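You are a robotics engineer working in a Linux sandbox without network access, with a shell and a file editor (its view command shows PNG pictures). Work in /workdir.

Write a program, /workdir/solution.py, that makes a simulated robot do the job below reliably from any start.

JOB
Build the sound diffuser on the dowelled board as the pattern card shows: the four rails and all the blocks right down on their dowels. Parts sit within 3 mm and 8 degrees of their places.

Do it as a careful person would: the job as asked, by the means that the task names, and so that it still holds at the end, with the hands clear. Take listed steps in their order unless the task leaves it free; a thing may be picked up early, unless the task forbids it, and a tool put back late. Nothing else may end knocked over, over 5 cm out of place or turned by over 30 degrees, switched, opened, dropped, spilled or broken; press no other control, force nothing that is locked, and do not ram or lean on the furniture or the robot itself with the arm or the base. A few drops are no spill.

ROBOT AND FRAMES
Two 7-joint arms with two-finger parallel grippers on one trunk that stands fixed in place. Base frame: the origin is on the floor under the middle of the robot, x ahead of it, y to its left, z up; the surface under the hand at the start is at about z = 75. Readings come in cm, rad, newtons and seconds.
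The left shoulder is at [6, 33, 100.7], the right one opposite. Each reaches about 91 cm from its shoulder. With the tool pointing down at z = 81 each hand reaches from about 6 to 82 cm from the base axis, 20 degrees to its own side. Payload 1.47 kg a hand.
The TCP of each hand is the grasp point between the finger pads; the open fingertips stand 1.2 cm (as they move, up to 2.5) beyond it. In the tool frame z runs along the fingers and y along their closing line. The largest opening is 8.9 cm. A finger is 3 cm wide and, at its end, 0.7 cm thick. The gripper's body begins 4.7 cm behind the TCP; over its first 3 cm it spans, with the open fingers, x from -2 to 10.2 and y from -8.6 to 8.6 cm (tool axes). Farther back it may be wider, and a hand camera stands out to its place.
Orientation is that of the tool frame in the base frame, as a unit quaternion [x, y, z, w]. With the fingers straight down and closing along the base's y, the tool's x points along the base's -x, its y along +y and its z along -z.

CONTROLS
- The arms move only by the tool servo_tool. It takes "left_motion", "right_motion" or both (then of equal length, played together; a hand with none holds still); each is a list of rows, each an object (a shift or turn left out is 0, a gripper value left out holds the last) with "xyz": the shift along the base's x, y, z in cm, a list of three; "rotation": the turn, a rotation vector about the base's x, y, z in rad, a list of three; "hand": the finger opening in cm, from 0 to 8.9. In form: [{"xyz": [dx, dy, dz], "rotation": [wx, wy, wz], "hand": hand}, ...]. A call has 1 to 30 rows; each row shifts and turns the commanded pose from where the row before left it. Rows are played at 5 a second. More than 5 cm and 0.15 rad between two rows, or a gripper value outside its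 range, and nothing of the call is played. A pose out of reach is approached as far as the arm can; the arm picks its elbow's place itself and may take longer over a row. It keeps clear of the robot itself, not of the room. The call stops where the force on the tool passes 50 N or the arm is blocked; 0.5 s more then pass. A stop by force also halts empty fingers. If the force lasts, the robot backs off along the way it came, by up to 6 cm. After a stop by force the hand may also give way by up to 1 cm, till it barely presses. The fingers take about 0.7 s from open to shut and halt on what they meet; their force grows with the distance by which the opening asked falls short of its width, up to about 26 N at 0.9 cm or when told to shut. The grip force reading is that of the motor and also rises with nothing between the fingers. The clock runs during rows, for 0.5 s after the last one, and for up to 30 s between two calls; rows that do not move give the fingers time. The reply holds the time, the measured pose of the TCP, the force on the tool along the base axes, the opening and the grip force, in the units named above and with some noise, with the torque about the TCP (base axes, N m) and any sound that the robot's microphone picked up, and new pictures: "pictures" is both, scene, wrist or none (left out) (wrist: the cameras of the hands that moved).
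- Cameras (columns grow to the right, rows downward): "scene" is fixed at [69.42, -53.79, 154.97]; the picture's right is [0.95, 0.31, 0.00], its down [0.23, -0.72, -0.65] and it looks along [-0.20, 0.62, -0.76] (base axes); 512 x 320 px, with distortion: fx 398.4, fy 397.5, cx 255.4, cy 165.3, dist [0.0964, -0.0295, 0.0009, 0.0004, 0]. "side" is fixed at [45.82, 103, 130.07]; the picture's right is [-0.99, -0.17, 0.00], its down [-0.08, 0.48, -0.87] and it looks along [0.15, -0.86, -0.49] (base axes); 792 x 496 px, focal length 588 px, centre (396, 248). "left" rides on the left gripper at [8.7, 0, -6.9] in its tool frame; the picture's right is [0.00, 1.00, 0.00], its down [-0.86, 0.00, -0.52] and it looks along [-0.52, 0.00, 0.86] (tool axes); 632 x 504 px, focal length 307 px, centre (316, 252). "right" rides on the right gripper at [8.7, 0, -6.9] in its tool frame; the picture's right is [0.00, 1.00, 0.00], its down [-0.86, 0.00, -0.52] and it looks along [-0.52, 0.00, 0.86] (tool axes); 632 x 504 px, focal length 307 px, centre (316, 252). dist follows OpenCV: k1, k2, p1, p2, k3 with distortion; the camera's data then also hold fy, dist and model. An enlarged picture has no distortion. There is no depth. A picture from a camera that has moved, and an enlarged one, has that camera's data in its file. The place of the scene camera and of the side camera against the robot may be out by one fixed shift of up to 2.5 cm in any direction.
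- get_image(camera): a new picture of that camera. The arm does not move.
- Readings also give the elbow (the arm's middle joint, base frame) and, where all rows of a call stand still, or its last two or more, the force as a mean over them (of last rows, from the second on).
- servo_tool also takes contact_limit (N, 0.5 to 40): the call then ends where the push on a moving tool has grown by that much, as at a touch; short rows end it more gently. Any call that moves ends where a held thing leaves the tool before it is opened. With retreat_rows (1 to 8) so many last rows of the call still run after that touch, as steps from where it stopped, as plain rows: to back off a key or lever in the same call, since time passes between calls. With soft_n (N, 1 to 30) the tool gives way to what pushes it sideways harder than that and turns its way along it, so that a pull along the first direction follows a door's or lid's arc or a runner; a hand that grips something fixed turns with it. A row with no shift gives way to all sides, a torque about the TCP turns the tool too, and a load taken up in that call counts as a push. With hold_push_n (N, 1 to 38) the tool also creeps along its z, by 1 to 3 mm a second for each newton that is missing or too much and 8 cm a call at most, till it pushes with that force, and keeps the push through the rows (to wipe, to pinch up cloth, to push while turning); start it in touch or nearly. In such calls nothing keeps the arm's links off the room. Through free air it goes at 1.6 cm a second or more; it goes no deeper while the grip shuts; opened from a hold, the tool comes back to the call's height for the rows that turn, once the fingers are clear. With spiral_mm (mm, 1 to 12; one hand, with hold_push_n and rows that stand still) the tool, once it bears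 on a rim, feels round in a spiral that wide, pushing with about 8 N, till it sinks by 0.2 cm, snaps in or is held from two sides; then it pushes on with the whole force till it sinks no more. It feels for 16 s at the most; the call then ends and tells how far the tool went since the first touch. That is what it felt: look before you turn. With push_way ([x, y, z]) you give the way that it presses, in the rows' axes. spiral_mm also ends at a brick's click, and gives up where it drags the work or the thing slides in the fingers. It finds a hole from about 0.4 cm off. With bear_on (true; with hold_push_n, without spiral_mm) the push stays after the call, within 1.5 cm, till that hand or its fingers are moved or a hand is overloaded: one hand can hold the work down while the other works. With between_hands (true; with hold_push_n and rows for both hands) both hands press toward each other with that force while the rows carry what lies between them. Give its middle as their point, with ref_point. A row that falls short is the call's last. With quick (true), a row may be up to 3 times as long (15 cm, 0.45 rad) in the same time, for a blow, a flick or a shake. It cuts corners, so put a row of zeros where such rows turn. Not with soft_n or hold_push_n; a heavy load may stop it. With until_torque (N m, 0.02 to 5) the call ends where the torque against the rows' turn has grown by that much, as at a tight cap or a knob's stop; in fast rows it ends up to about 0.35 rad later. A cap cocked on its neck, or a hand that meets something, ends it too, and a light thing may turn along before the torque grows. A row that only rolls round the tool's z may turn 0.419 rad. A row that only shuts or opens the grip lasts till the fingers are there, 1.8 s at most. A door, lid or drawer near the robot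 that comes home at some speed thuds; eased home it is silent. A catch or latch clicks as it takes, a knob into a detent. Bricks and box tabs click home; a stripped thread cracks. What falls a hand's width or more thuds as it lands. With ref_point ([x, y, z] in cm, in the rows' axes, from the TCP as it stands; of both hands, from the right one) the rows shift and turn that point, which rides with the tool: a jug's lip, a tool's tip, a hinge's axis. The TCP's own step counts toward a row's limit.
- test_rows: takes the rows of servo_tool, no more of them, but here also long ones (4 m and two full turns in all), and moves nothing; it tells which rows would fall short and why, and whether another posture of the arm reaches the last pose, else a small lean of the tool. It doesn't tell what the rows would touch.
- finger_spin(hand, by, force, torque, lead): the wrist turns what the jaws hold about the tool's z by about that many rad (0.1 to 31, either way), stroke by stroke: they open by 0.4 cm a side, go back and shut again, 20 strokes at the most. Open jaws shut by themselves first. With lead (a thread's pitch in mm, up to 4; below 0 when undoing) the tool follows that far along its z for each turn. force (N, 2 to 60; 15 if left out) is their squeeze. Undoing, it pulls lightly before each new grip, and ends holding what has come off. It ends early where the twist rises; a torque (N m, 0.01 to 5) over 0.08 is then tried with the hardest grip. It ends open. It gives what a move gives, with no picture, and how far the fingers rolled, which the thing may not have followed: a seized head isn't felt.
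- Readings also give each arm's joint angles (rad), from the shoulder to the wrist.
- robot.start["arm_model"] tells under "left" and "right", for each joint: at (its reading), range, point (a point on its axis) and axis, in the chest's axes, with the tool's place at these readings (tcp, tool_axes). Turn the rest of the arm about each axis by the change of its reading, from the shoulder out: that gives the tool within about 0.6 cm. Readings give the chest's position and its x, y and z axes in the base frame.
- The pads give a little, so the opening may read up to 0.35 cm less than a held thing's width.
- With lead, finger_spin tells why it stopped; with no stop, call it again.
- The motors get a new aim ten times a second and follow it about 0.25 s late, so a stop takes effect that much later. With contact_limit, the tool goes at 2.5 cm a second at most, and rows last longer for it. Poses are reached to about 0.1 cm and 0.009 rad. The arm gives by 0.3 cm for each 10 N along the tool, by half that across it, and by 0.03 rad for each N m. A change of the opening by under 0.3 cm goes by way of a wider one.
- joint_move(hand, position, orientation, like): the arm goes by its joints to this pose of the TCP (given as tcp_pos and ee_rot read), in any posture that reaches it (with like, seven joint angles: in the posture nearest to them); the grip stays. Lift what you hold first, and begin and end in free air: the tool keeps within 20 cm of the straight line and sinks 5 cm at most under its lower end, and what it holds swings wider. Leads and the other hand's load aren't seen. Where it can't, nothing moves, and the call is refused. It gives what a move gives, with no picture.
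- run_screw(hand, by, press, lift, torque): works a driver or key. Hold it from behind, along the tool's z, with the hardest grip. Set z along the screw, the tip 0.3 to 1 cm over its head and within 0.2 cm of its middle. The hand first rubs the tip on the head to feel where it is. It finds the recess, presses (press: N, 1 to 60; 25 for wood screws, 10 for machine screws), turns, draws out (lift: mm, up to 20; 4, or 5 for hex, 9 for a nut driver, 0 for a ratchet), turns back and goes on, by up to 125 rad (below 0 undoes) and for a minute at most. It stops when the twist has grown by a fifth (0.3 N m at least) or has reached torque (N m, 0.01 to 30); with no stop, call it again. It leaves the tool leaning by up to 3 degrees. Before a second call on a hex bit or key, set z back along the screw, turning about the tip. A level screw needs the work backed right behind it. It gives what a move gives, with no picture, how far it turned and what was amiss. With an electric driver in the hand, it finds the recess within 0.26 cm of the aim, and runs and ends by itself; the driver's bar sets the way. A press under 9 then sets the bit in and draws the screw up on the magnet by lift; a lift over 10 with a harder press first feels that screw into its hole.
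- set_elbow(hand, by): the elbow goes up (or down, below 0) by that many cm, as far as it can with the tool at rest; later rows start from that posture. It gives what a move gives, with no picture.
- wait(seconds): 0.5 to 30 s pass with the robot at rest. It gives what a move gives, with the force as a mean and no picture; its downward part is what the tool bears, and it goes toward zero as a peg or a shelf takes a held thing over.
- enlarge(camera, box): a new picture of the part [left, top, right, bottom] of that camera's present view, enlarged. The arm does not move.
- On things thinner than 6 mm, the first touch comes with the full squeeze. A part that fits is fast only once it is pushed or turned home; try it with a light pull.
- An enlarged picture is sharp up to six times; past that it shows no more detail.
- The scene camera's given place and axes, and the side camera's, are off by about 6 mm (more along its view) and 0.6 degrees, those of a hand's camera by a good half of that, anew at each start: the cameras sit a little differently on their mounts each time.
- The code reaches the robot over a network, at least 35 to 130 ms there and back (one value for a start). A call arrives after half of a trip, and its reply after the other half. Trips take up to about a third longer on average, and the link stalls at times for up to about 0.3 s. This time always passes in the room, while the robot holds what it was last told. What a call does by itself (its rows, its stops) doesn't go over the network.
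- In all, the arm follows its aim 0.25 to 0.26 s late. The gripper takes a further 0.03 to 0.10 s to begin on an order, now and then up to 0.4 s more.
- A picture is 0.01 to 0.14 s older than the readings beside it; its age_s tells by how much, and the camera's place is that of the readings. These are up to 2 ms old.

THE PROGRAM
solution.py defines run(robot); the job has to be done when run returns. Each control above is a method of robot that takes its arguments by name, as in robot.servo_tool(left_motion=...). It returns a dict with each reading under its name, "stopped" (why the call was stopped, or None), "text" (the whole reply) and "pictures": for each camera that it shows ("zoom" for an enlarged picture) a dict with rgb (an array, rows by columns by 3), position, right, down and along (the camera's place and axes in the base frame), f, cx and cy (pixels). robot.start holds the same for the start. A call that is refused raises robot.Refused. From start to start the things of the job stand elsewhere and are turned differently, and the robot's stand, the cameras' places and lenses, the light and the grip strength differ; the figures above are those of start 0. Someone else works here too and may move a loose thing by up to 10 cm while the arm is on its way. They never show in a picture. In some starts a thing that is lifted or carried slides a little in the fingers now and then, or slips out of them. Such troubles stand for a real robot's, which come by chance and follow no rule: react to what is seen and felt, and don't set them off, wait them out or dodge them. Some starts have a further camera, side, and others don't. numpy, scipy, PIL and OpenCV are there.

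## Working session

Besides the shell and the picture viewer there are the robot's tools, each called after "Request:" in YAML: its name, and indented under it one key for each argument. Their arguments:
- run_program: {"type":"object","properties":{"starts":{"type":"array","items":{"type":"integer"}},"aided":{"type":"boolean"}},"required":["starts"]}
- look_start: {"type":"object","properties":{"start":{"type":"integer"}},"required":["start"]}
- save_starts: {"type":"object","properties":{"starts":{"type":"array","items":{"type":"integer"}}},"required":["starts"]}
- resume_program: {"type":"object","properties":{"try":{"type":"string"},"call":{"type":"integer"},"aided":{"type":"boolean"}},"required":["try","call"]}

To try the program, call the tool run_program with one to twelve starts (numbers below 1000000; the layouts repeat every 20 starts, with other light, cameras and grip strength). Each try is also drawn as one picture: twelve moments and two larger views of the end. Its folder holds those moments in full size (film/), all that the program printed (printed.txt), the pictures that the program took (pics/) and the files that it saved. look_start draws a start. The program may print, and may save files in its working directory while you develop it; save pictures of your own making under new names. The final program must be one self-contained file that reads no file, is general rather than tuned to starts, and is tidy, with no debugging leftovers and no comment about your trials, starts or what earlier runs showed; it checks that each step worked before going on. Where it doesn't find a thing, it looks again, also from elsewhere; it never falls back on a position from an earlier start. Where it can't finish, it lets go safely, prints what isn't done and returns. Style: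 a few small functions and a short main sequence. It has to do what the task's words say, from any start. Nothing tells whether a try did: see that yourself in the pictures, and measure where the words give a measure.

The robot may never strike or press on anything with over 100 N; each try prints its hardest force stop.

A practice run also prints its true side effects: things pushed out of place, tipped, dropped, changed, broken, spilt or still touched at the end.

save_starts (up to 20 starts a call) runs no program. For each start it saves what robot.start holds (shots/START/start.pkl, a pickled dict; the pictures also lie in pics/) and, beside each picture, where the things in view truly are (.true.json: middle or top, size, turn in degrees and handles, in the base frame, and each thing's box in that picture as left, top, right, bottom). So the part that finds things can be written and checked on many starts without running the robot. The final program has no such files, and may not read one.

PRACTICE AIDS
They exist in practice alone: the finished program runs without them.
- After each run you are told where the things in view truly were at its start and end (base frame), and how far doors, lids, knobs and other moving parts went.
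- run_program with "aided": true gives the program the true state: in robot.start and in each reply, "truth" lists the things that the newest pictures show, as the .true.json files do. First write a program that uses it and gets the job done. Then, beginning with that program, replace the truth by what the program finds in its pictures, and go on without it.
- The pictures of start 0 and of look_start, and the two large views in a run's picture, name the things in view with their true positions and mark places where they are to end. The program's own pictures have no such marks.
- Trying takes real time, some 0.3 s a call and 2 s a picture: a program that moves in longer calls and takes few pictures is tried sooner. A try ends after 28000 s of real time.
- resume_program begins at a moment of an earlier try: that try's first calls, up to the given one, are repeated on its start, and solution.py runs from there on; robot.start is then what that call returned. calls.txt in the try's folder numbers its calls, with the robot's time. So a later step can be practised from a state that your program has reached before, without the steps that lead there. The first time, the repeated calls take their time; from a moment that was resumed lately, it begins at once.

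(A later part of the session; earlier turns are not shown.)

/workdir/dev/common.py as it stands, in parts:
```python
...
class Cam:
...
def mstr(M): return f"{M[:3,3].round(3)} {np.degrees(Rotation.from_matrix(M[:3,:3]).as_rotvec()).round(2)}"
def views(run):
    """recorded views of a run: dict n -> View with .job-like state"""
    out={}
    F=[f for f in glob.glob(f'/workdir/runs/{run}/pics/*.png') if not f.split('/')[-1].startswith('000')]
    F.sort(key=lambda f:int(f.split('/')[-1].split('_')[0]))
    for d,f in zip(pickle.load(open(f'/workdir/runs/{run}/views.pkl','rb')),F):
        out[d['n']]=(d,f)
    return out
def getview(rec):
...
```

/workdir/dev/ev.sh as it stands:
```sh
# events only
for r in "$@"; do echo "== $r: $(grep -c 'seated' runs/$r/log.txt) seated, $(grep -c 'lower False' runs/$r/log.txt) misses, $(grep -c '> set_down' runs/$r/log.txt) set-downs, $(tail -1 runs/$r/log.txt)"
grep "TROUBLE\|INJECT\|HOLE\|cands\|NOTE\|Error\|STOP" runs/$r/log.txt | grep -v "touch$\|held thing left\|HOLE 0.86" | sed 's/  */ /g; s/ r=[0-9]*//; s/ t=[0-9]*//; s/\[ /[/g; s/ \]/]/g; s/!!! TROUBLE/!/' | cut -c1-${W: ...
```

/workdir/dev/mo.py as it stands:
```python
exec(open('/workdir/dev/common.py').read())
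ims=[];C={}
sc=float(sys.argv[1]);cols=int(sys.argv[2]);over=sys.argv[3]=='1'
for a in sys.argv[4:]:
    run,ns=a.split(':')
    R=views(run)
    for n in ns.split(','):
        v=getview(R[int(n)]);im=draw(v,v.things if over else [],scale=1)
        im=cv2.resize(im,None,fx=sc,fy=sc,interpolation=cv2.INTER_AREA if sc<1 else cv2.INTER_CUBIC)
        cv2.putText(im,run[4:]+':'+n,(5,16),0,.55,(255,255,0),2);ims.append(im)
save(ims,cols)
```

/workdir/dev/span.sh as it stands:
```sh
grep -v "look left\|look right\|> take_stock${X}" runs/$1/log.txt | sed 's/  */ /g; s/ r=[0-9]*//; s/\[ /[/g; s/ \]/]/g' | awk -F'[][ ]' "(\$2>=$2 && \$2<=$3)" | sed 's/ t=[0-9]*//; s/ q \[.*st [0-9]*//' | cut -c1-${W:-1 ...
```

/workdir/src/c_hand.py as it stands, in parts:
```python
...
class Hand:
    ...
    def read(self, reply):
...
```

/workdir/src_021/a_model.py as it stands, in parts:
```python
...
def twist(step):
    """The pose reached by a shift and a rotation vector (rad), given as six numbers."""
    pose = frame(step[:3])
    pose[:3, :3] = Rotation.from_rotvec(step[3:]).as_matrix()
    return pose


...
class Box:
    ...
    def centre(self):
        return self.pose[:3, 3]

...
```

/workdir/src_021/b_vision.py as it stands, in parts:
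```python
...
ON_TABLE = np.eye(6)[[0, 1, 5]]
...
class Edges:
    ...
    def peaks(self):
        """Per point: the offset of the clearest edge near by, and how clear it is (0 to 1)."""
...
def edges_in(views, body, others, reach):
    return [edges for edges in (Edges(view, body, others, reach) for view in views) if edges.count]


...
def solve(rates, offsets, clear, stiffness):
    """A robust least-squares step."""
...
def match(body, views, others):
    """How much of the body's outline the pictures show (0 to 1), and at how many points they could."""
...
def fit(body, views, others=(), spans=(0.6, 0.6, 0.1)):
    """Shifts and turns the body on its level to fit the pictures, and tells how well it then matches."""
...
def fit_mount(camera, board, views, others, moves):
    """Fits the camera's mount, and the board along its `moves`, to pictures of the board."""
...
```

```bash
cd /workdir && X='\|  move ' bash dev/span.sh 021_start43 545 680 | grep -v "HOLE\|STOP" | cut -c1-150; X='\|  move ' bash dev/span.sh 021_start41 134 145;  X='\|  move ' bash dev/span.sh 021_start41 245 270
```

```text
[546] > move_aside rail@[57.88 6.41 84.4] [133.4 -90. 0.] 
[546] > pick rail@[57.88 6.41 84.4] [133.4 -90. 0.] left [8.6 0. 0.] [90. 0. 90.] 
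[549] fit rail 0.77 [57.88 6.4 84.4] [134.5 -90. 0.] moved [0. 0. 0.01] [0. 0. 1.1]
[552] > set_down left 
[553] place rail@[54.98 45.63 84.4] [134. -90. 0.] hand [55.09 45.74 92.97] [-136. -0.4 0.]
[556] load 0.75 in hand [0.21 0.04 -8.73] slid [0.11 0.04 -0.16] [0.6 0. 0.3]
[561] fit rail 0.13 [54.98 45.7 84.4] [133.8 -90. 0.] moved [0. -0.02 0.03] [0. 0. -0.]
[561] !!! TROUBLE the rail part did not stay in its place [54.94 45.71 84.4]
[561] > recover ([54.94 45.71 84.4]) 
[561] > look_around [54.94 45.71 84.4] 
[571] cands rail ['0.94[56.9 37.8 76.3][0. 0. 1.]', '0.83[53.8 33.9 78.][-0. -0.14 0.99]', '0.60[57. 38.1 77.8][0.28 -0.03 0.96]']
[571] < take_stock [1, 0, 0, 0, 0]
[571] > look_around [53.12 23.12 78.24] 
[581] cands rail ['0.92[56.9 37.8 76.3][0. 0. 1.]', '0.92[56.8 37.8 76.3][0. 0. 1.]', '0.63[53.9 33.8 79.2][0.18 0.03 0.98]']
[581] < take_stock [1, 0, 0, 0, 0]
[581] > look_around [55.97 49.86 76.94] 
[591] cands rail ['0.95[56.9 37.8 76.3][0. 0. 1.]', '0.69[57.1 38. 77.][0.1 -0.03 0.99]', '0.55[57. 37.6 78.6][0.33 -0.64 0.69]']
[591] < take_stock [1, 0, 0, 0, 0]
[591] > look_around [57. -1.1 74.2] 
[602] cands rail ['0.93[56.9 37.8 76.3][0. 0. 1.]', '0.62[56.2 14.9 76.3][0. 0. 1.]', '0.61[47.2 22.4 78.1][0. -0.11 -0.99]']
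[602] < take_stock [1, 0, 0, 0, 0]
[602] > look_around [74.74 48.56 77.4] 
[613] cands rail ['0.97[56.9 37.8 76.3][0. 0. 1.]', '0.95[56.9 37.8 76.3][0. 0. 1.]', '0.94[56.9 37.8 76.3][0. 0. 1.]']
[613] < take_stock rail[54.1 46.5 84.4][-1. 0. 0.][0, 0, 0, 0, 0]
[613] > move_aside rail@[54.06 46.54 84.4] [-46. 90. 0.] 
[613] > pick rail@[54.06 46.54 84.4] [-46. 90. 0.] left [-7.71 0. 1.86] [0. -15. 0.] 
[616] fit rail 0.80 [53.86 46.69 84.4] [-46.2 90. 0.] moved [0. -0.04 -0.25] [-0. 0. 0.2]
[619] > set_down left 
[620] place rail@[44.52 -6.88 76.3] [-1.2 0. 0.] hand [36.83 -6.72 78.13] [-1.2 -15.3 0.]
[624] load 0.52 in hand [7.26 0.04 -3.56] slid [0.33 0.04 0.23] [0.6 -0.6 0.]
[629] fit rail 0.48 [44.66 -6.98 76.3] [-2. 0. 0.] moved [0.21 -0.09 0.] [-0.4 0. 0.]
[629] > pick rail@[56.78 37.84 76.3] [-0.2 0. 0.] left [0. 0. 1.8] [180. 0. 0.] 
[632] fit rail 0.97 [56.93 37.8 76.3] [0.1 0. 0.] moved [0.15 -0.04 0.] [0.3 0. 0.]
[635] > seat slot rail [9.5 0.8] [0. 0. 0.] [180. 0. 0.] 
[638] fit board 0.93 [55.04 24.62 75.9] [2.7 0. 0.] moved [0.02 -0. 0.] [0.2 0. 0.]
[638] load 0.85 in hand [-0.09 -0.11 -1.87] slid [0.02 -0.11 -0.09] [-0. 0. 0.]
[640] fit board 0.89 [55.05 24.54 75.9] [2.7 0. 0.] moved [0. -0.08 0.] [0. 0. 0.]
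[640] load 0.92 in hand [-0.11 -0.15 -1.85] slid [-0.02 -0.04 0.02] [-0.1 0.3 0.1]
[640] > lower [64.36 25.88 79.95] [92.6 -0.3 0.1] 2.60 [0.12 0.01 0.] 
[645] < lower True high -0.08 entry 2.6 off [-0.01 -0.03] turn [-0.2 -0.2 -0.2] aside [0.12 0.01]
[648] seated rail 0.93 dz -0.06
[648] > pick rail@[44.45 -6.89 76.3] [-1.6 0. 0.] left [0. 0. 2.6] [0. 0. 0.] 
[651] fit rail 0.53 [44.55 -6.96 76.3] [-2. 0. 0.] moved [0.1 -0.07 0.] [-0.4 0. 0.]
[654] > seat slot rail [0.8 -9.5] [0. 0. 0.] [180. 0. 0.] 
[657] fit board 0.90 [55. 24.62 75.9] [2.5 0. 0.] moved [-0.05 0.08 0.] [-0.2 0. 0.]
[657] load 0.47 in hand [-0.01 -0.02 -2.57] slid [-0.06 -0.02 -0.1] [-0.1 1.3 0.]
[659] fit board 0.76 [55.03 24.67 75.9] [2.5 0. 0.] moved [0.03 0.05 0.] [-0. 0. 0.]
[659] load 0.40 in hand [-0.51 -0.01 -2.57] slid [-0.5 0. -0.] [-0. -1.4 0.]
[659] !!! TROUBLE the part is not seen in the fingers
[659] > recover () 
[659] > set_down left 
[660] place rail@[61.03 6.67 76.3] [-177.3 0. 0.] hand [61.07 6.66 78.87] [-177.4 -1.2 0.1]
[663] load 0.43 in hand [-0.51 -0.04 -2.61] slid [-0.5 -0.02 -0.04] [-0. -1.5 0.1]
[668] fit rail 0.49 [60.95 6.61 76.3] [-177.2 0. 0.] moved [0.1 0.01 0.] [0.1 0. 0.]
[668] > pick rail@[61.06 6.63 76.3] [-177.3 0. 0.] left [0. 0. 1.8] [0. 0. 0.] 
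[671] fit rail 0.55 [61.57 6.61 76.3] [-177.2 0. 0.] moved [-0.51 0.04 0.] [0.2 0. 0.]
[674] > seat slot rail [0.8 -9.5] [0. 0. 0.] [180. 0. 0.] 
[677] fit board 0.90 [54.98 24.6 75.9] [2.5 0. 0.] moved [-0.05 -0.07 0.] [0. 0. 0.]
[677] load 0.41 in hand [0.57 0.02 -1.96] slid [0.59 0.02 -0.07] [-0. 0.3 0.1]
[677] !!! TROUBLE the part is not seen in the fingers
[677] > recover () 
[677] > set_down left 
[678] place rail@[62.48 6.6 76.3] [-177.2 0. 0.] hand [62.47 6.6 78.2] [-177.2 -0.2 0.]
[680] load 0.38 in hand [-0.08 -0.04 -1.94] slid [-0.06 -0.04 -0.04] [-0. -1.2 0.1]
[134] < take_stock [0, 0, 0, 0, 0]
[134] > pick rail@[48.27 8.11 76.3] [-2. 0. 0.] left [0. 0. 1.8] [180. 0. 0.] 
[137] fit rail 1.00 [48.29 8.11 76.3] [-1.9 0. 0.] moved [0.03 0. 0.] [0.1 0. 0.]
[140] > seat slot rail [9.5 0.8] [0. 0. 0.] [180. 0. 0.] 
[143] fit board 0.99 [50.2 22.28 75.9] [-9.4 0. 0.] moved [-0.02 -0.67 0.] [0.1 0. 0.]
[143] load 0.40 in hand [-0.38 -0.27 -3.55] slid [-0.19 -0.27 -1.68] [-0. -0.5 0.1]
[143] !!! TROUBLE the part is not seen in the fingers
[143] > recover () 
[143] > set_down left 
[144] place rail@[42.7 7.28 76.3] [-9.2 0. 0.] hand [42.51 7.31 78.17] [170.8 0.1 0.]
[247] fit board 0.98 [50.21 22.28 75.9] [-9.4 0. 0.] moved [0.01 -0. 0.] [-0. 0. 0.]
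[247] load 0.33 in hand [-0.25 -0.25 -3.35] slid [-0.22 -0.25 -1.7] [0. 0.9 0.]
[247] !!! TROUBLE the part is not seen in the fingers
[247] > recover () 
[247] > set_down left 
[248] place rail@[42.71 7.28 76.3] [-9.4 0. 0.] hand [42.7 7.29 77.95] [170.6 -0.6 0.]
[250] load 0.91 in hand [-0.12 -0.24 -1.68] slid [-0.08 -0.24 -0.03] [0. 0.1 0.1]
[252] STOP stopped in row 9 (left hand): touch
[255] > pick rail@[42.64 7.14 76.3] [-9.6 0. 0.] left [0. 0. 1.8] [180. 0. 0.] 
[258] fit rail 1.00 [42.63 7.17 76.3] [-9.6 0. 0.] moved [-0.02 0.03 0.] [-0. 0. 0.]
[261] > seat slot rail [9.5 0.8] [0. 0. 0.] [180. 0. 0.] 
[264] fit board 0.98 [50.17 22.29 75.9] [-9.4 0. 0.] moved [-0.04 -0. 0.] [0. 0. 0.]
[264] load 0.88 in hand [-0.2 -0.3 -1.92] slid [-0.07 -0.3 -0.05] [-0. -0. 0.1]
[266] fit board 0.89 [50.19 22.23 75.9] [-9.5 0. 0.] moved [0.03 -0.06 0.] [-0.1 0. 0.]
[266] load 0.93 in hand [-0.22 -0.31 -1.92] slid [-0.02 -0. -0.01] [-0. 0.1 -0.]
[266] > lower [59.43 21.7 80.03] [80.4 -0.6 0.] 2.60 [0.12 -0.02 0.] 
```

```bash
cd /workdir && python3 dev/mo.py 0.8 3 1 021_start43:651,657,677 021_start41:143,247,264
```

```text
(no output)
```

View /workdir/pics/a.png

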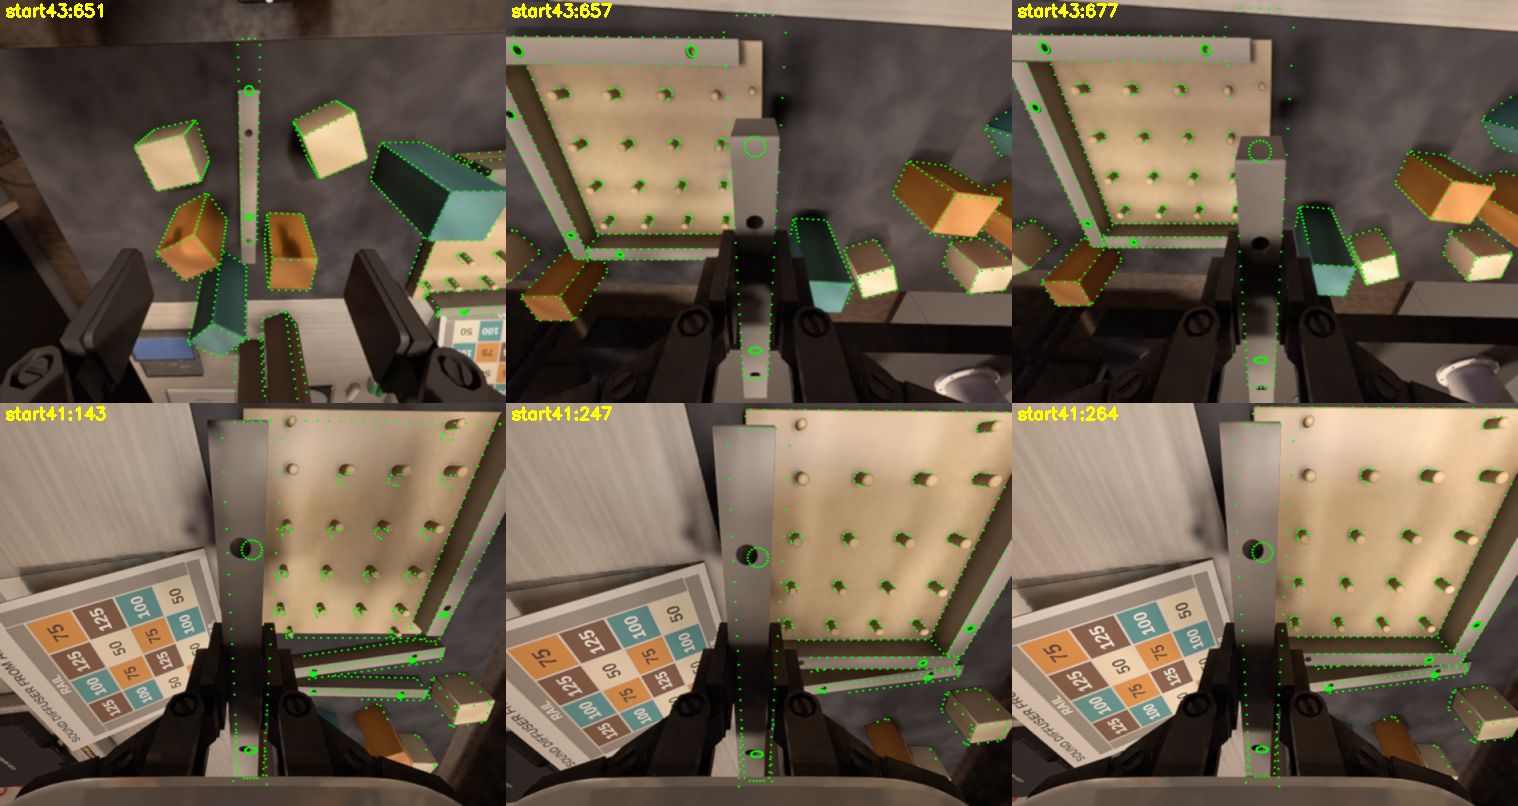

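```bash
cd /workdir && W=110 bash dev/ev.sh 021_start{37,38,40,42,46,50,55,59,68,89} | grep -v cands; for r in runs/02[01]_start*; do echo "$r $(grep '< calibrate' $r/log.txt | sed 's/.*calibrate//; s/  */ /g' | head -1) | lateral $(grep ' load ' $r/log.txt | sed 's/.*in hand \[//; s/\].*//' | awk '{print $2}' | sort -n | awk '{a[NR]=$1} END{print a[int(NR/2)]}')"; done
```

```text
== 021_start37: 20 seated, 3 misses, 6 set-downs, [549 t=1095 r=2586] end
[225] ! the orange part slipped out of the fingers [47.47 -10.23 89.56]
== 021_start38: 20 seated, 0 misses, 5 set-downs, [499 t=1041 r=2418] end
== 021_start40: 20 seated, 0 misses, 9 set-downs, [556 t=1094 r=2501] end
== 021_start42: 20 seated, 3 misses, 9 set-downs, [603 t=1223 r=2749] end
[55] ! the hand met something on its way [54.78 23.6 80.11]
== 021_start46: 20 seated, 2 misses, 8 set-downs, [613 t=1277 r=2945] end
[224] ! the hand met something on its way [35.02 -9.39 82.17]
[339] ! the orange part slipped out of the fingers [35.33 43.29 89.56]
[388] ! the orange part slipped out of the fingers [36.36 37.13 88.8]
== 021_start50: 20 seated, 7 misses, 6 set-downs, [594 t=1218 r=2893] end
[55] ! the fingers missed the part [55.57 13.14 76.3]
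[187] ! the rail part does not go onto its dowels
== 021_start55: 20 seated, 0 misses, 8 set-downs, [560 t=1143 r=2646] end
[127] ! the fingers missed the part [43.04 -17.2 77.5]
== 021_start59: 20 seated, 0 misses, 6 set-downs, [534 t=1117 r=2533] end
[130] ! the fingers missed the part [33.05 -15.03 77.5]
== 021_start68: 20 seated, 0 misses, 18 set-downs, [768 t=1567 r=3385] end
[227] ! the orange part slipped out of the fingers [47.01 26.96 89.6]
[264] ! the orange part slipped out of the fingers [36.18 52.23 89.94]
[499] HOLE 0.79 1 brown@[56.85 -0.13 81.25] [22.9 0. 0.]
[536] HOLE 0.54 1 brown@[44.64 -0.08 81.25] [-66.9 0. 0.]
[568] ! the hand met something on its way [46.13 -3.69 87.53]
[573] ! the hand met something on its way [49.02 -0.72 87.48]
[579] ! the hand met something on its way [52.04 -3.73 87.5]
[584] ! the hand met something on its way [49.01 -8.25 87.49]
[589] ! the hand met something on its way [41.47 -8.31 87.49]
[594] ! the hand met something on its way [44.54 -12.73 87.5]
[599] ! the hand met something on its way [41.46 -17.14 87.46]
[605] ! the brown part slipped out of the fingers [46.74 26.22 100.37]
[702] ! the brown part slipped out of the fingers [52.78 38.63 88.15]
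== 021_start89: 20 seated, 0 misses, 7 set-downs, [551 t=1118 r=2529] end
[201] ! the fingers missed the part [49.32 -0.64 77.5]
[534] HOLE 0.89 1 brown@[55.29 36.71 81.25] [31.6 0. 0.]
runs/020_start28  [-0.09 -0.32 -0.1 ] [ 0.3 -0.2 -0.3] board [49.46 19.37 75.9 ] [-0.4 0. 0. ] | lateral -0.
runs/020_start29  [-0.14 0.14 0.22] [ 0. -0.1 0.1] board [47.68 18.81 75.9 ] [-4. 0. 0.] | lateral -0.
runs/020_start31  [-0.24 -0. 0.36] [ 0.2 0.1 -0.1] board [51.44 13.1 75.9 ] [-0.3 0. 0. ] | lateral -0.03
runs/020_start32  [-0.01 0.08 0.08] [-0. 0. -0.2] board [45.47 29. 75.9 ] [-0.7 0. 0. ] | lateral -0.06
runs/020_start34  [ 0.22 -0.42 0.73] [ 0.1 0.1 -0. ] board [44.61 18.92 75.9 ] [6.3 0. 0. ] | lateral -0.06
runs/020_start36  [-0.1 -0.42 0.1 ] [-0.6 0.3 0.1] board [49.36 17.57 75.9 ] [-7.4 0. 0. ] | lateral -0.01
runs/021_start37  [ 0.29 -0.22 -0.75] [ 0. -0. -0.2] board [48.76 29.53 75.9 ] [-0.5 0. 0. ] | lateral -0.02
runs/021_start38  [ 0.04 -0.28 -0.23] [0. 0.1 0. ] board [41.83 13.71 75.9 ] [-2.7 0. 0. ] | lateral -0.01
runs/021_start40  [-0.57 -0.08 0.48] [ 0.3 0.2 -0.1] board [55.68 18.02 75.9 ] [-5.9 0. 0. ] | lateral 0.01
runs/021_start41  [ 0.02 -0.02 -0.25] [-0.1 0.5 -0.4] board [50.34 22.93 75.9 ] [-9.6 0. 0. ] | lateral -0.24
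runs/021_start42  [-0.15 -0.07 0.15] [-0.1 -0.1 -0.3] board [53.53 8.54 75.9 ] [3.4 0. 0. ] | lateral -0.02
runs/021_start43  [ 0.04 -0.14 0.54] [-0.3 0.3 -0.1] board [54.98 24.66 75.9 ] [2.6 0. 0. ] | lateral -0.03
runs/021_start46  [ 0.1 -0.06 0.47] [ 0.1 0. -0.4] board [41.05 17.58 75.9 ] [-6.5 0. 0. ] | lateral -0.02
runs/021_start50  [-0.04 -0.18 0.27] [-0.1 0.3 0.2] board [48.61 29.4 75.9 ] [-1. 0. 0.] | lateral -0.04
runs/021_start55  [ 0.04 0.08 -0.13] [ 0.1 0.3 -0.2] board [53.74 22.26 75.9 ] [-7.4 0. 0. ] | lateral 0.02
runs/021_start59  [ 0.4 -0.38 -0.02] [ 0.3 -0.2 -0.1] board [44.35 13.1 75.9 ] [-6.1 0. 0. ] | lateral 0.06
runs/021_start68  [-0.27 0.21 0.18] [ 0.4 -0. 0. ] board [49.36 19.49 75.9 ] [-0.4 0. 0. ] | lateral -0.1
runs/021_start89  [-0.06 -0.57 0.01] [-0.3 0.3 -0.4] board [47.78 18.78 75.9 ] [-3.9 0. 0. ] | lateral 0.01
```

```bash
cd /workdir && cat > dev/caltest.py <<'E'
exec(open('/workdir/dev/common.py').read())
import re
for run in sys.argv[1:]:
    R=views(run);ks=sorted(R)
    V=[getview(R[n]) for n in ks[:4]];cam=Cam()
    for v in V: v.camera=cam
    b=V[1].board
    q=fit_mount(cam,b,V,[],ON_TABLE)
    print(run,'%.2f'%q,mstr(cam.mount),b.centre[:2].round(2),[round(match(b,[v],[])[0],2) for v in V])
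    for k in range(2):
        q=fit_mount(cam,b,V,[],ON_TABLE)
        print('   again %.2f'%q,mstr(cam.mount),b.centre[:2].round(2),[round(match(b,[v],[])[0],2) for v in V])
E
python3 dev/caltest.py 021_start{41,68,37,40,55}
```

```text
021_start41 0.70 [ 0.016 -0.02  -0.251] [-0.38  0.5  -0.09] [50.34 22.93] [0.99, 0.52, 0.98, 0.36]
   again 0.98 [ 0.309  0.212 -0.115] [-0.44  0.36  0.  ] [50.03 22.69] [0.98, 0.97, 0.98, 0.97]
   again 0.98 [ 0.309  0.212 -0.115] [-0.44  0.36  0.  ] [50.03 22.69] [0.98, 0.97, 0.98, 0.97]
021_start68 0.95 [-0.27   0.209  0.176] [ 0.04 -0.04  0.39] [49.36 19.49] [0.9, 0.96, 0.98, 0.96]
   again 0.95 [-0.271  0.208  0.176] [ 0.04 -0.04  0.39] [49.36 19.49] [0.9, 0.96, 0.98, 0.96]
   again 0.95 [-0.271  0.208  0.176] [ 0.04 -0.04  0.39] [49.36 19.49] [0.9, 0.96, 0.98, 0.96]
021_start37 0.97 [ 0.288 -0.222 -0.755] [-0.2  -0.04  0.04] [48.76 29.53] [0.95, 0.97, 0.98, 0.96]
   again 0.97 [ 0.288 -0.221 -0.755] [-0.2  -0.04  0.04] [48.76 29.53] [0.95, 0.97, 0.98, 0.96]
   again 0.97 [ 0.288 -0.222 -0.755] [-0.2  -0.04  0.04] [48.76 29.53] [0.95, 0.97, 0.98, 0.96]
021_start40 0.98 [-0.572 -0.081  0.475] [-0.11  0.17  0.34] [55.68 18.02] [1.0, 0.98, 0.98, 0.97]
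   again 0.98 [-0.573 -0.081  0.475] [-0.11  0.17  0.34] [55.68 18.02] [1.0, 0.98, 0.98, 0.97]
   again 0.98 [-0.573 -0.081  0.475] [-0.1   0.17  0.34] [55.68 18.02] [1.0, 0.98, 0.99, 0.97]
021_start55 0.97 [ 0.042  0.08  -0.128] [-0.21  0.34  0.12] [53.74 22.26] [0.97, 0.97, 0.97, 0.97]
   again 0.97 [ 0.042  0.08  -0.128] [-0.21  0.34  0.12] [53.74 22.26] [0.97, 0.97, 0.97, 0.97]
   again 0.97 [ 0.042  0.08  -0.128] [-0.21  0.34  0.12] [53.74 22.26] [0.97, 0.97, 0.97, 0.97]
```

```bash
cd /workdir && cat > dev/caltest2.py <<'E'
exec(open('/workdir/dev/common.py').read())
def fm(camera, board, views, others, moves, sched):
    for reach in sched:
        found = edges_in(views, board, others, reach)
        if found:
            rates = np.vstack([np.c_[edges.by_mount, edges.by_body @ moves.T] for edges in found])
            offsets, clear = np.hstack([edges.peaks() for edges in found])
            step = solve(rates, offsets, clear, np.r_[[10] * 3, [1e4] * 3, [10] * len(moves)])
            camera.mount = camera.mount @ twist(step[:6])
            board.pose = board.pose @ twist(step[6:] @ moves)
    return match(board, views, others)[0]
S={'old':(9,7,5,4,3,2,2),'x3':(9,7,5,4,3,2,2)*3,'wide':(16,16,12,12,9,9,7,7,5,4,3,2,2),'wide2':(16,12,9,7,5,3,2)*3}
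rng=np.random.default_rng(1);res={k:[] for k in S};resh={k:[] for k in S}
for run in sys.argv[1:]:
    R=views(run);ks=sorted(R)
    V=[getview(R[n]) for n in ks[:4]];cam=Cam()
    for v in V: v.camera=cam
    b=V[1].board;fm(cam,b,V,[],ON_TABLE,S['x3']);M,B=cam.mount,b.pose
    H=[getview(R[n]) for n in ks[:14] if n<=28 and R[n][0]['side']=='right'];hc=Cam()
    for v in H: v.camera=hc
    qh=fm(hc,b,H,[],ON_TABLE[:0],S['x3']);MH=hc.mount
    print(run,'helper %.2f'%qh,mstr(MH),[round(match(b,[v],[])[0],2) for v in H],flush=True)
    for t in range(6):
        E=twist(rng.normal(0,1,6)*([.4]*3+[.006]*3))
        cam.mount=M@E;b.pose=B;fit(b,V[:1],spans=(1.5,1.5,.1));B0=b.pose
        for k,s in S.items():
            cam.mount=M@E;b.pose=B0;fm(cam,b,V,[],ON_TABLE,s);res[k].append(np.linalg.norm(cam.mount[:3,3]-M[:3,3]))
            hc.mount=MH@E;b.pose=B;fm(hc,b,H,[],ON_TABLE[:0],s);resh[k].append(np.linalg.norm(hc.mount[:3,3]-MH[:3,3]))
for k in S: print(k,(np.array(res[k])>.1).mean(),(np.array(resh[k])>.1).mean(),(np.array(resh[k])>.3).mean())
E
time python3 dev/caltest2.py 021_start{41,68,37,40,55,42,43,46,50,59}
```

```text
021_start41 helper 0.98 [-0.061 -0.277  0.431] [-0.02  0.12  0.25] [0.97, 0.97, 0.0, 1.0]
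021_start68 helper 0.94 [-0.138 -0.117  0.097] [ 0.01  0.16 -0.05] [0.92, 0.95, 0.0, 0.94]
021_start37 helper 0.93 [-0.155  0.3    0.393] [0.62 0.14 0.34] [0.93, 0.92, 0.0, 0.94]
021_start40 helper 0.89 [-0.058 -0.606  0.287] [-0.16 -0.24  0.01] [0.9, 0.87, 0.0, 0.94]
021_start55 helper 0.94 [-0.195 -0.126  0.312] [-0.1   0.16  0.23] [0.92, 0.95, 0.0, 0.99]
021_start42 helper 0.96 [-0.032  0.07   0.295] [ 0.16  0.01 -0.06] [0.98, 0.95, 0.0]
021_start43 helper 0.99 [-0.318  0.14   0.418] [-0.13  0.07  0.16] [1.0, 0.98, 0.0, 1.0]
021_start46 helper 0.96 [ 0.224  0.06  -0.4  ] [-0.16  0.01  0.27] [0.95, 0.96, 0.0]
021_start50 helper 0.96 [ 0.31  -0.028 -0.003] [ 0.41  0.13 -0.05] [0.97, 0.94, 0.0, 0.97]
021_start59 helper 0.95 [ 0.21  -0.287  0.376] [0.06 0.01 0.56] [0.93, 0.98, 0.0]
old 0.23333333333333334 0.1 0.08333333333333333
x3 0.03333333333333333 0.1 0.1
wide 0.03333333333333333 0.11666666666666667 0.11666666666666667
wide2 0.03333333333333333 0.11666666666666667 0.11666666666666667
real	4m46.671s
user	4m50.037s
sys	0m0.261s
```

```bash
cd /workdir && for a in "42 50 56" "46 218 225" "50 50 56" "55 120 128" "59 124 131" "89 194 202"; do set -- $a; echo "=== $1"; bash dev/span.sh 021_start$1 $2 $3 | grep -v "HOLE\|recover\|look_around" | cut -c1-140; done
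```

```text
=== 42
[50] seated rail 0.91 dz -0.03
[50] > pick rail@[54.75 23.59 76.3] [-2.5 0. 0.] left [0. 0. 1.8] [180. 0. 0.] 
[52] move l [54.75 23.59 92.98] [177.5 0. 0.] err [-0.01 0.07 -0.1] [-0.34 0.01 0.07] F [0.2 0.1 -0.1] o 8.89 
[53] fit rail 0.99 [54.73 23.6 76.3] [-2.5 0. 0.] moved [-0.02 0.01 0.] [0. 0. 0.]
[54] move l [54.73 23.6 82.6] [177.5 0. 0.] err [-0.06 0.05 0.04] [0. 0.23 0.17] F [0.5 0.4 0.] o 2.36 6
[55] STOP stopped in row 2 (left hand): touch
[55] move l [54.73 23.6 78.1] [177.5 0. 0.] err [0.05 0. 2.01] [0. 0.11 0.17] F [0.2 0.4 -0.2] o 2.36 6
[55] !!! TROUBLE the hand met something on its way [54.78 23.6 80.11]
[56] move l [54.78 23.6 92.98] [177.5 0. 0.] err [0.09 -0.04 -0.03] [0. 0.11 0.17] F [0.2 0.1 0.2] o 2.36 
=== 46
[218] > pick cream@[34.98 -9.43 77.5] [16.6 0. 0.] left [0. 0. 2.8] [90. 0. 0.] 
[219] move r [28. -50. 108.] [-90. 0. 0.] err [0.08 0.12 -0.1] [0.16 0.32 0.16] F [0. -0.4 0.6] o 8.88 
[221] move l [34.98 -9.43 92.] [106.6 0. 0.] err [-0.08 -0.01 0.03] [-0.32 -0.05 -0.13] F [0.4 0.5 -1.2] o 8.84 
[222] fit cream 0.99 [34.99 -9.43 77.5] [16.4 0. 0.] moved [0.01 -0. 0.] [-0.1 0. 0.]
[223] move l [34.99 -9.43 84.8] [106.4 0. 0.] err [-0.02 -0. 0.11] [-0.39 -0.14 -0.01] F [0.4 0.1 0.] o 5.34 6
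[224] STOP stopped in row 2 (left hand): touch
[224] move l [34.99 -9.43 80.3] [106.4 0. 0.] err [0.03 0.04 1.87] [-0.3 -0.21 0.08] F [-1.6 0.8 2.] o 5.34 6
[224] !!! TROUBLE the hand met something on its way [35.02 -9.39 82.17]
[225] move l [35.02 -9.39 92.] [106.4 0. 0.] err [-0.05 0.03 0.02] [-0.11 -0.34 -0.01] F [-0.3 0.3 0.4] o 5.34 
=== 50
[50] move l [55.54 13.1 92.98] [-179.1 0. 0.] err [-0.08 -0.12 -0.01] [0.35 -0.23 0.05] F [-0.5 0.2 -0.4] o 8.89 
[51] fit rail 0.89 [55.57 13.14 76.3] [0.8 0. 0.] moved [0.03 0.04 0.] [-0. 0. 0.]
[52] move l [55.57 13.14 82.6] [-179.2 0. 0.] err [0.05 0. 0.24] [0.35 -0.23 0.2] F [-0.9 -0.1 -0.1] o 2.37 6
[53] move l [55.57 13.14 78.1] [-179.2 0. 0.] err [-0.07 0.07 0.09] [0.35 -0.23 0.2] F [-0.2 -0.1 -0.4] o 2.37 6
[55] !!! TROUBLE the fingers missed the part [55.57 13.14 76.3]
[56] move l [55.54 13.17 92.98] [-179.2 0. 0.] err [0.06 0.02 0.18] [0.35 -0.23 0.2] F [0.4 0. -0.1] o 1.2 
=== 55
[120] seated rail 0.91 dz -0.11
[120] > pick cream@[43.18 -17.14 77.5] [-6. 0. 0.] left [0. 0. 1.5] [0. 0. 0.] 
[122] move l [43.18 -17.14 92.98] [-6. 0. 0.] err [-0.07 0.11 -0.35] [0.1 -0.35 0.05] F [0. 0.5 -0.2] o 8.86 
[123] fit cream 0.96 [43.04 -17.2 77.5] [-5. 0. 0.] moved [-0.14 -0.07 0.] [1. 0. 0.]
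[124] move l [43.04 -17.2 83.5] [-5. 0. 0.] err [-0.11 0.09 0.05] [0.1 -0.35 0.21] F [0.3 -0.3 0.] o 5.29 6
[125] move l [43.04 -17.2 79.] [-5. 0. 0.] err [0.12 -0.01 -0.27] [0.1 -0.35 0.21] F [0.5 0.6 -0.7] o 5.29 6
[127] !!! TROUBLE the fingers missed the part [43.04 -17.2 77.5]
[128] move l [43.1 -17.2 92.98] [-5. 0. 0.] err [-0.18 0.16 0.02] [0.1 -0.35 0.21] F [0.5 -0.2 -0.1] o 1.2 
=== 59
[125] move l [33.21 -15.03 93.1] [-31.7 0. 0.] err [-0.08 0.07 0.18] [-0.08 0.14 -0.43] F [0.3 0. -0.1] o 8.87 
[126] fit cream 1.00 [33.05 -15.03 77.5] [-32.1 0. 0.] moved [-0.14 -0.08 0.] [-0.4 0. 0.]
[127] move l [33.05 -15.03 83.5] [-32.1 0. 0.] err [0.02 -0.12 0.11] [-0.08 0.14 0.04] F [0.3 0.7 -0.5] o 5.29 6
[128] move l [33.05 -15.03 79.] [-32.1 0. 0.] err [-0.02 -0.03 0.06] [-0.08 0.14 0.04] F [-0.2 -0.5 -0.6] o 5.29 6
[130] !!! TROUBLE the fingers missed the part [33.05 -15.03 77.5]
[131] move l [33.04 -15.05 93.1] [-32.1 0. 0.] err [0.06 0.07 -0.07] [-0.08 0.14 -0.43] F [-0.2 -0.6 0.4] o 1.2 
=== 89
[194] move r [28. -50. 108.] [-90. 0. 0.] err [-0.15 0.11 0.02] [-0.24 -0.08 -0.] F [-0.1 0.4 -0.1] o 8.87 
[196] move l [49.49 -0.71 93.38] [0.6 0. 0.] err [-0.09 -0.1 0.05] [-0.34 0.23 -0.1] F [-0.5 -0.6 0.] o 8.84 
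[197] fit cream 1.00 [49.32 -0.64 77.5] [0.6 0. 0.] moved [-0.17 0.07 0.] [0. 0. 0.]
[198] move l [49.32 -0.64 84.8] [0.6 0. 0.] err [0.01 -0.03 -0.05] [-0.34 0.23 -0.12] F [0.2 -0.1 0.3] o 5.35 6
[199] move l [49.32 -0.64 80.3] [0.6 0. 0.] err [-0. 0.01 0.] [-0.34 0.23 -0.12] F [0.3 -0.1 0.1] o 5.35 6
[201] !!! TROUBLE the fingers missed the part [49.32 -0.64 77.5]
[202] move l [49.32 -0.63 93.38] [0.6 0. 0.] err [-0.02 -0.06 0.06] [0. -0.23 -0.] F [0.2 0. 0.5] o 1.17 
```

```bash
cd /workdir && X='\|  move \|STOP' bash dev/span.sh 021_start68 480 640 | grep -v "HOLE 0.86\|recover\|look_around" | cut -c1-140; python3 dev/mo.py 0.8 3 1 021_start68:499,536,567 
```

```text
[483] fit brown 0.80 [63.7 -11.3 81.25] [21.7 0. 0.] moved [0.07 0.06 0.] [0.3 0. 0.]
[486] > set_down right 
[487] place brown@[56.88 0.05 81.25] [22. 0. 0.] hand [56.9 0.06 86.66] [-158. 0.1 0.]
[490] load 0.81 in hand [0.07 -0.1 -5.72] slid [0.04 -0.1 -0.31] [0.3 0.4 -0.2]
[495] > pick brown@[56.96 0. 81.25] [21.8 0. 0.] left [0. 0. 5.25] [0. 0. 0.] 
[499] fit brown 0.72 [56.88 -0.13 81.25] [22.4 0. 0.] moved [-0.13 -0.09 0.] [0.6 0. 0.]
[499] HOLE 0.79 1 brown@[56.85 -0.13 81.25] [22.9 0. 0.]
[499] > move_aside brown@[56.85 -0.13 81.25] [-157.1 0. 180.] 
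[499] > pick brown@[56.85 -0.13 81.25] [-157.1 0. 180.] right [0. -1.55 -5.1] [90. 45. 180.] 
[503] fit brown 0.62 [56.88 0.32 81.25] [-159.1 0. 180.] moved [-0.2 0.4 0.] [2. 0. 0.]
[506] > set_down right 
[507] place brown@[50.88 0.05 77.06] [-68.7 0. -90.] hand [46.16 -1.8 78.56] [-158.7 45. 0.]
[510] load 0.85 in hand [-2.81 -0.08 -4.73] slid [-0.28 -0.08 -0.08] [0.6 0.8 -0.]
[515] > move_aside brown@[50.81 0.06 77.06] [-67.5 0. -90.] 
[515] > pick brown@[50.81 0.06 77.06] [-67.5 0. -90.] left [0. -1.8 0.6] [-90. 60. 0.] 
[516] > untangle 
[517] < untangle [54. -30. -37. 120. -18. 85. 22.]
[521] fit brown 0.76 [50.6 -0.07 77.06] [-68.2 0. -90.] moved [0.04 0. -0.24] [0. 0.7 0.]
[524] > set_down left 
[525] place brown@[44.88 0.05 81.25] [-68.3 0. 0.] hand [43.2 -0.62 81.77] [-158.3 60.2 -0.]
[528] load 0.63 in hand [-0.48 -0.15 -2.09] slid [-0.03 -0.15 -0.26] [0.4 -1. -0.7]
[533] > pick brown@[44.86 0.01 81.25] [-68.4 0. 0.] left [0. 0. 5.25] [0. 0. 0.] 
[536] fit brown 0.92 [44.64 -0.08 81.25] [-66.9 0. 0.] moved [0. -0.24 0.] [1.4 0. 0.]
[536] HOLE 0.54 1 brown@[44.64 -0.08 81.25] [-66.9 0. 0.]
[536] > move_aside brown@[44.64 -0.08 81.25] [113.1 0. 180.] 
[536] > pick brown@[44.64 -0.08 81.25] [113.1 0. 180.] right [-1.55 0. -5.1] [0. 45. 180.] 
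[540] fit brown 0.64 [44.62 0.24 81.25] [112.9 0. 180.] moved [0.3 0.11 0.] [0.2 0. 0.]
[543] > set_down right 
[544] place brown@[50.88 0.05 77.06] [21.5 90. 0.] hand [46.13 -1.82 78.61] [-158.5 45. -0.]
[547] load 0.91 in hand [-2.84 -0.09 -4.79] slid [-0.34 -0.09 -0.09] [0.5 0.1 -0.1]
[552] > move_aside brown@[50.89 0.01 77.06] [21.7 90. 0.] 
[552] > pick brown@[50.89 0.01 77.06] [21.7 90. 0.] left [-1.8 0. 0.6] [180. 60. 0.] 
[553] > untangle 
[554] < untangle [53. -30. -37. 120. -18. 85. 22.]
[558] fit brown 0.69 [50.67 -0.03 77.06] [20.9 90. 0.] moved [0. 0.04 -0.22] [0. 0. 0.7]
[561] > set_down left 
[564] place brown@[47.88 -4.45 81.25] [-24. 0. 0.] hand [46.19 -3.7 81.83] [156. 60. 0.]
[567] load 0.92 in hand [-0.52 -0.09 -2.01] slid [-0.1 -0.09 -0.12] [0.4 -0.3 -0.2]
[568] !!! TROUBLE the hand met something on its way [46.13 -3.69 87.53]
[568] > set_down left 
[569] place brown@[50.88 0.05 81.25] [20.6 0. 0.] hand [49.04 -0.76 81.8] [-158.9 60.2 0.]
[572] load 0.32 in hand [-0.5 -0.17 -3.67] slid [0.02 -0.08 -1.65] [-0.1 0.1 0.2]
[573] !!! TROUBLE the hand met something on its way [49.02 -0.72 87.48]
[573] > set_down left 
[575] place brown@[53.88 -4.45 81.25] [-24.8 0. 0.] hand [52.01 -3.71 81.8] [155.7 60.2 0.]
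[578] load 0.27 in hand [-0.46 -0.16 -3.65] slid [0.05 -0.07 -1.63] [-0.2 -0.1 -0.1]
[579] !!! TROUBLE the hand met something on its way [52.04 -3.73 87.5]
[579] > set_down left 
[580] place brown@[50.88 -8.95 81.25] [-24.5 0. 0.] hand [49.01 -8.22 81.8] [155.9 60.2 0.]
[583] load 0.29 in hand [-0.93 -0.04 -3.12] slid [-0.42 0.05 -1.1] [-0.4 1.2 0.1]
[584] !!! TROUBLE the hand met something on its way [49.01 -8.25 87.49]
[584] > set_down left 
[585] place brown@[43.38 -8.95 81.25] [-24.4 0. 0.] hand [41.51 -8.22 81.8] [156. 60.2 0.]
[588] load 0.27 in hand [0.26 -0. -4.47] slid [0.78 0.09 -2.46] [-0.1 -1.5 0.6]
[589] !!! TROUBLE the hand met something on its way [41.47 -8.31 87.49]
[589] > set_down left 
[590] place brown@[46.38 -13.45 81.25] [-24.3 0. 0.] hand [44.51 -12.72 81.8] [156.1 60.2 0.]
[593] load 0.28 in hand [-1.19 -0.09 -2.83] slid [-0.68 -0. -0.82] [-0.5 1.7 -0.]
[594] !!! TROUBLE the hand met something on its way [44.54 -12.73 87.5]
[594] > set_down left 
[595] place brown@[43.38 -17.95 81.25] [-24.3 0. 0.] hand [41.51 -17.22 81.8] [156.1 60.2 0.]
[598] load 0.30 in hand [-0.88 -0. -3.22] slid [-0.36 0.09 -1.2] [0. 0.9 0.4]
[599] !!! TROUBLE the hand met something on its way [41.46 -17.14 87.46]
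[599] > set_down left 
[602] place brown@[47.88 39.05 81.25] [-24.5 0. 0.] hand [46.01 39.78 81.8] [156. 60.2 0.]
[605] !!! TROUBLE the brown part slipped out of the fingers [46.74 26.22 100.37]
[606] > untangle 
[607] < untangle [62. -34. -42. 120. -22. 87. 26.]
[617] cands brown ['0.73[46.6 21.9 91.3][1. -0.02 0.]', '0.72[46.6 21.9 91.3][1. 0.02 -0.]', '0.72[46.6 21.9 91.3][1. 0.02 -0.]']
[617] < take_stock brown[46.6 21.9 91.3][1. -0.02 0.][0, 0, 0, 0, 0]
[628] < take_stock brown[46.6 21.8 91.3][1. -0.02 0.][0, 0, 0, 0, 0]
[638] < take_stock brown[46.6 21.7 91.3][1. -0.02 0.][0, 0, 0, 0, 0]
```

```bash
cd /workdir && python3 dev/mo.py 0.8 3 1 021_start68:499,503,536,567,572,583; bash dev/span.sh 021_start68 564 574 | cut -c1-170;  X='\|  move \|STOP' bash dev/span.sh 021_start68 638 720 | grep -v "HOLE 0.86\|recover\|look_around" | cut -c1-140
```

```text
[564] place brown@[47.88 -4.45 81.25] [-24. 0. 0.] hand [46.19 -3.7 81.83] [156. 60. 0.]
[565] move l [51.22 0.21 88.49] [-159. -30. 0.] err [0.01 -0.04 -0.06] [0.01 0.05 0.02] F [-0.1 0.1 -0.9] o 4.12 
[566] move l [46.19 -3.7 91.08] [156. 60. 0.] err [0.12 -0.05 -0.08] [0.05 -0.16 0.08] F [-0.5 0.5 -0.7] o 4.12 
[567] load 0.92 in hand [-0.52 -0.09 -2.01] slid [-0.1 -0.09 -0.12] [0.4 -0.3 -0.2]
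[568] STOP stopped in row 3 (left hand): touch
[568] move l [46. -3.74 83.] [156.5 60.2 0.] err [0.13 0.05 4.53] [0.17 0.08 -0.37] F [-1. 0.6 2.2] o 4.12 6
[568] !!! TROUBLE the hand met something on its way [46.13 -3.69 87.53]
[568] > recover ([46.13 -3.69 87.53]) 
[568] > set_down left 
[569] place brown@[50.88 0.05 81.25] [20.6 0. 0.] hand [49.04 -0.76 81.8] [-158.9 60.2 0.]
[570] move l [46.13 -3.69 91.17] [156.5 60.2 0.] err [-0.03 0.03 -0.06] [0.13 0.19 -0.28] F [-0.1 -0.1 -1.] o 4.12 
[571] move l [49.04 -0.76 91.17] [-158.9 60.2 0.] err [0.05 -0.02 -0.05] [0.05 0.06 -0.26] F [0.2 -0.3 -0.8] o 4.12 
[572] load 0.32 in hand [-0.5 -0.17 -3.67] slid [0.02 -0.08 -1.65] [-0.1 0.1 0.2]
[573] STOP stopped in row 3 (left hand): touch
[573] move l [49.04 -0.76 83.] [-158.9 60.2 0.] err [-0.02 0.04 4.48] [0.03 -0.04 -0.42] F [-0.9 0.4 2.] o 4.12 6
[573] !!! TROUBLE the hand met something on its way [49.02 -0.72 87.48]
[573] > recover ([46.13 -3.69 87.53], [49.02 -0.72 87.48]) 
[573] > set_down left 
[574] move cannot [52.03 -5.25 81.8] [-159.3 60.2 0.]
[638] < take_stock brown[46.6 21.7 91.3][1. -0.02 0.][0, 0, 0, 0, 0]
[648] < take_stock brown[46.6 21.8 91.3][1. -0.02 0.][0, 0, 0, 0, 0]
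[658] < take_stock brown[46.7 21.7 91.3][1. -0.02 0.][0, 0, 0, 0, 0]
[668] < take_stock brown[46.7 21.7 91.3][1. -0.02 0.][0, 0, 0, 0, 0]
[678] < take_stock brown[46.7 21.7 91.3][1. -0.02 0.][0, 0, 0, 0, 0]
[688] < take_stock brown[46.7 21.8 91.3][1. -0.02 0.][0, 0, 0, 0, 0]
[688] > move_aside brown@[46.67 21.75 91.31] [-28.9 -88.8 -80.4] 
[688] > pick brown@[46.67 21.75 91.31] [-28.9 -88.8 -80.4] left [1.61 0. 0.85] [180. -45. 0.] 
[692] fit brown 0.81 [46.6 21.62 91.31] [-29.7 -88.8 -80.4] moved [-0. -0.03 -0.15] [-0. 0. -0.8]
[695] > set_down left 
[696] place brown@[52.42 38.88 81.25] [159.8 0. 0.] hand [50.86 39.45 82.09] [-20.2 -45. 0.]
[700] load 0.85 in hand [0.86 -0.09 -2.26] slid [0.29 -0.09 -0.5] [-0. 5.7 -0.1]
[702] !!! TROUBLE the brown part slipped out of the fingers [52.78 38.63 88.15]
[703] > untangle 
[704] < untangle [61. -34. -41. 120. -22. 87. 26.]
[714] cands brown ['0.89[54.7 37. 81.2][0. 0. 1.]', '0.89[54.7 37. 81.2][0. 0. 1.]', '0.89[54.7 37. 81.2][0. 0. 1.]']
[714] < take_stock [0, 0, 0, 0, 0]
[714] > pick brown@[54.68 37.02 81.25] [-80.2 0. 0.] left [0. 0. 5.25] [0. 0. 0.] 
[717] fit brown 0.74 [54.59 37.07 81.25] [-82.1 0. 0.] moved [-0.06 -0.08 0.] [-1.9 0. 0.]
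[720] > seat slot brown [2.2 -6.5] [0. 0. 0.] [180. 0. 0.] 
```

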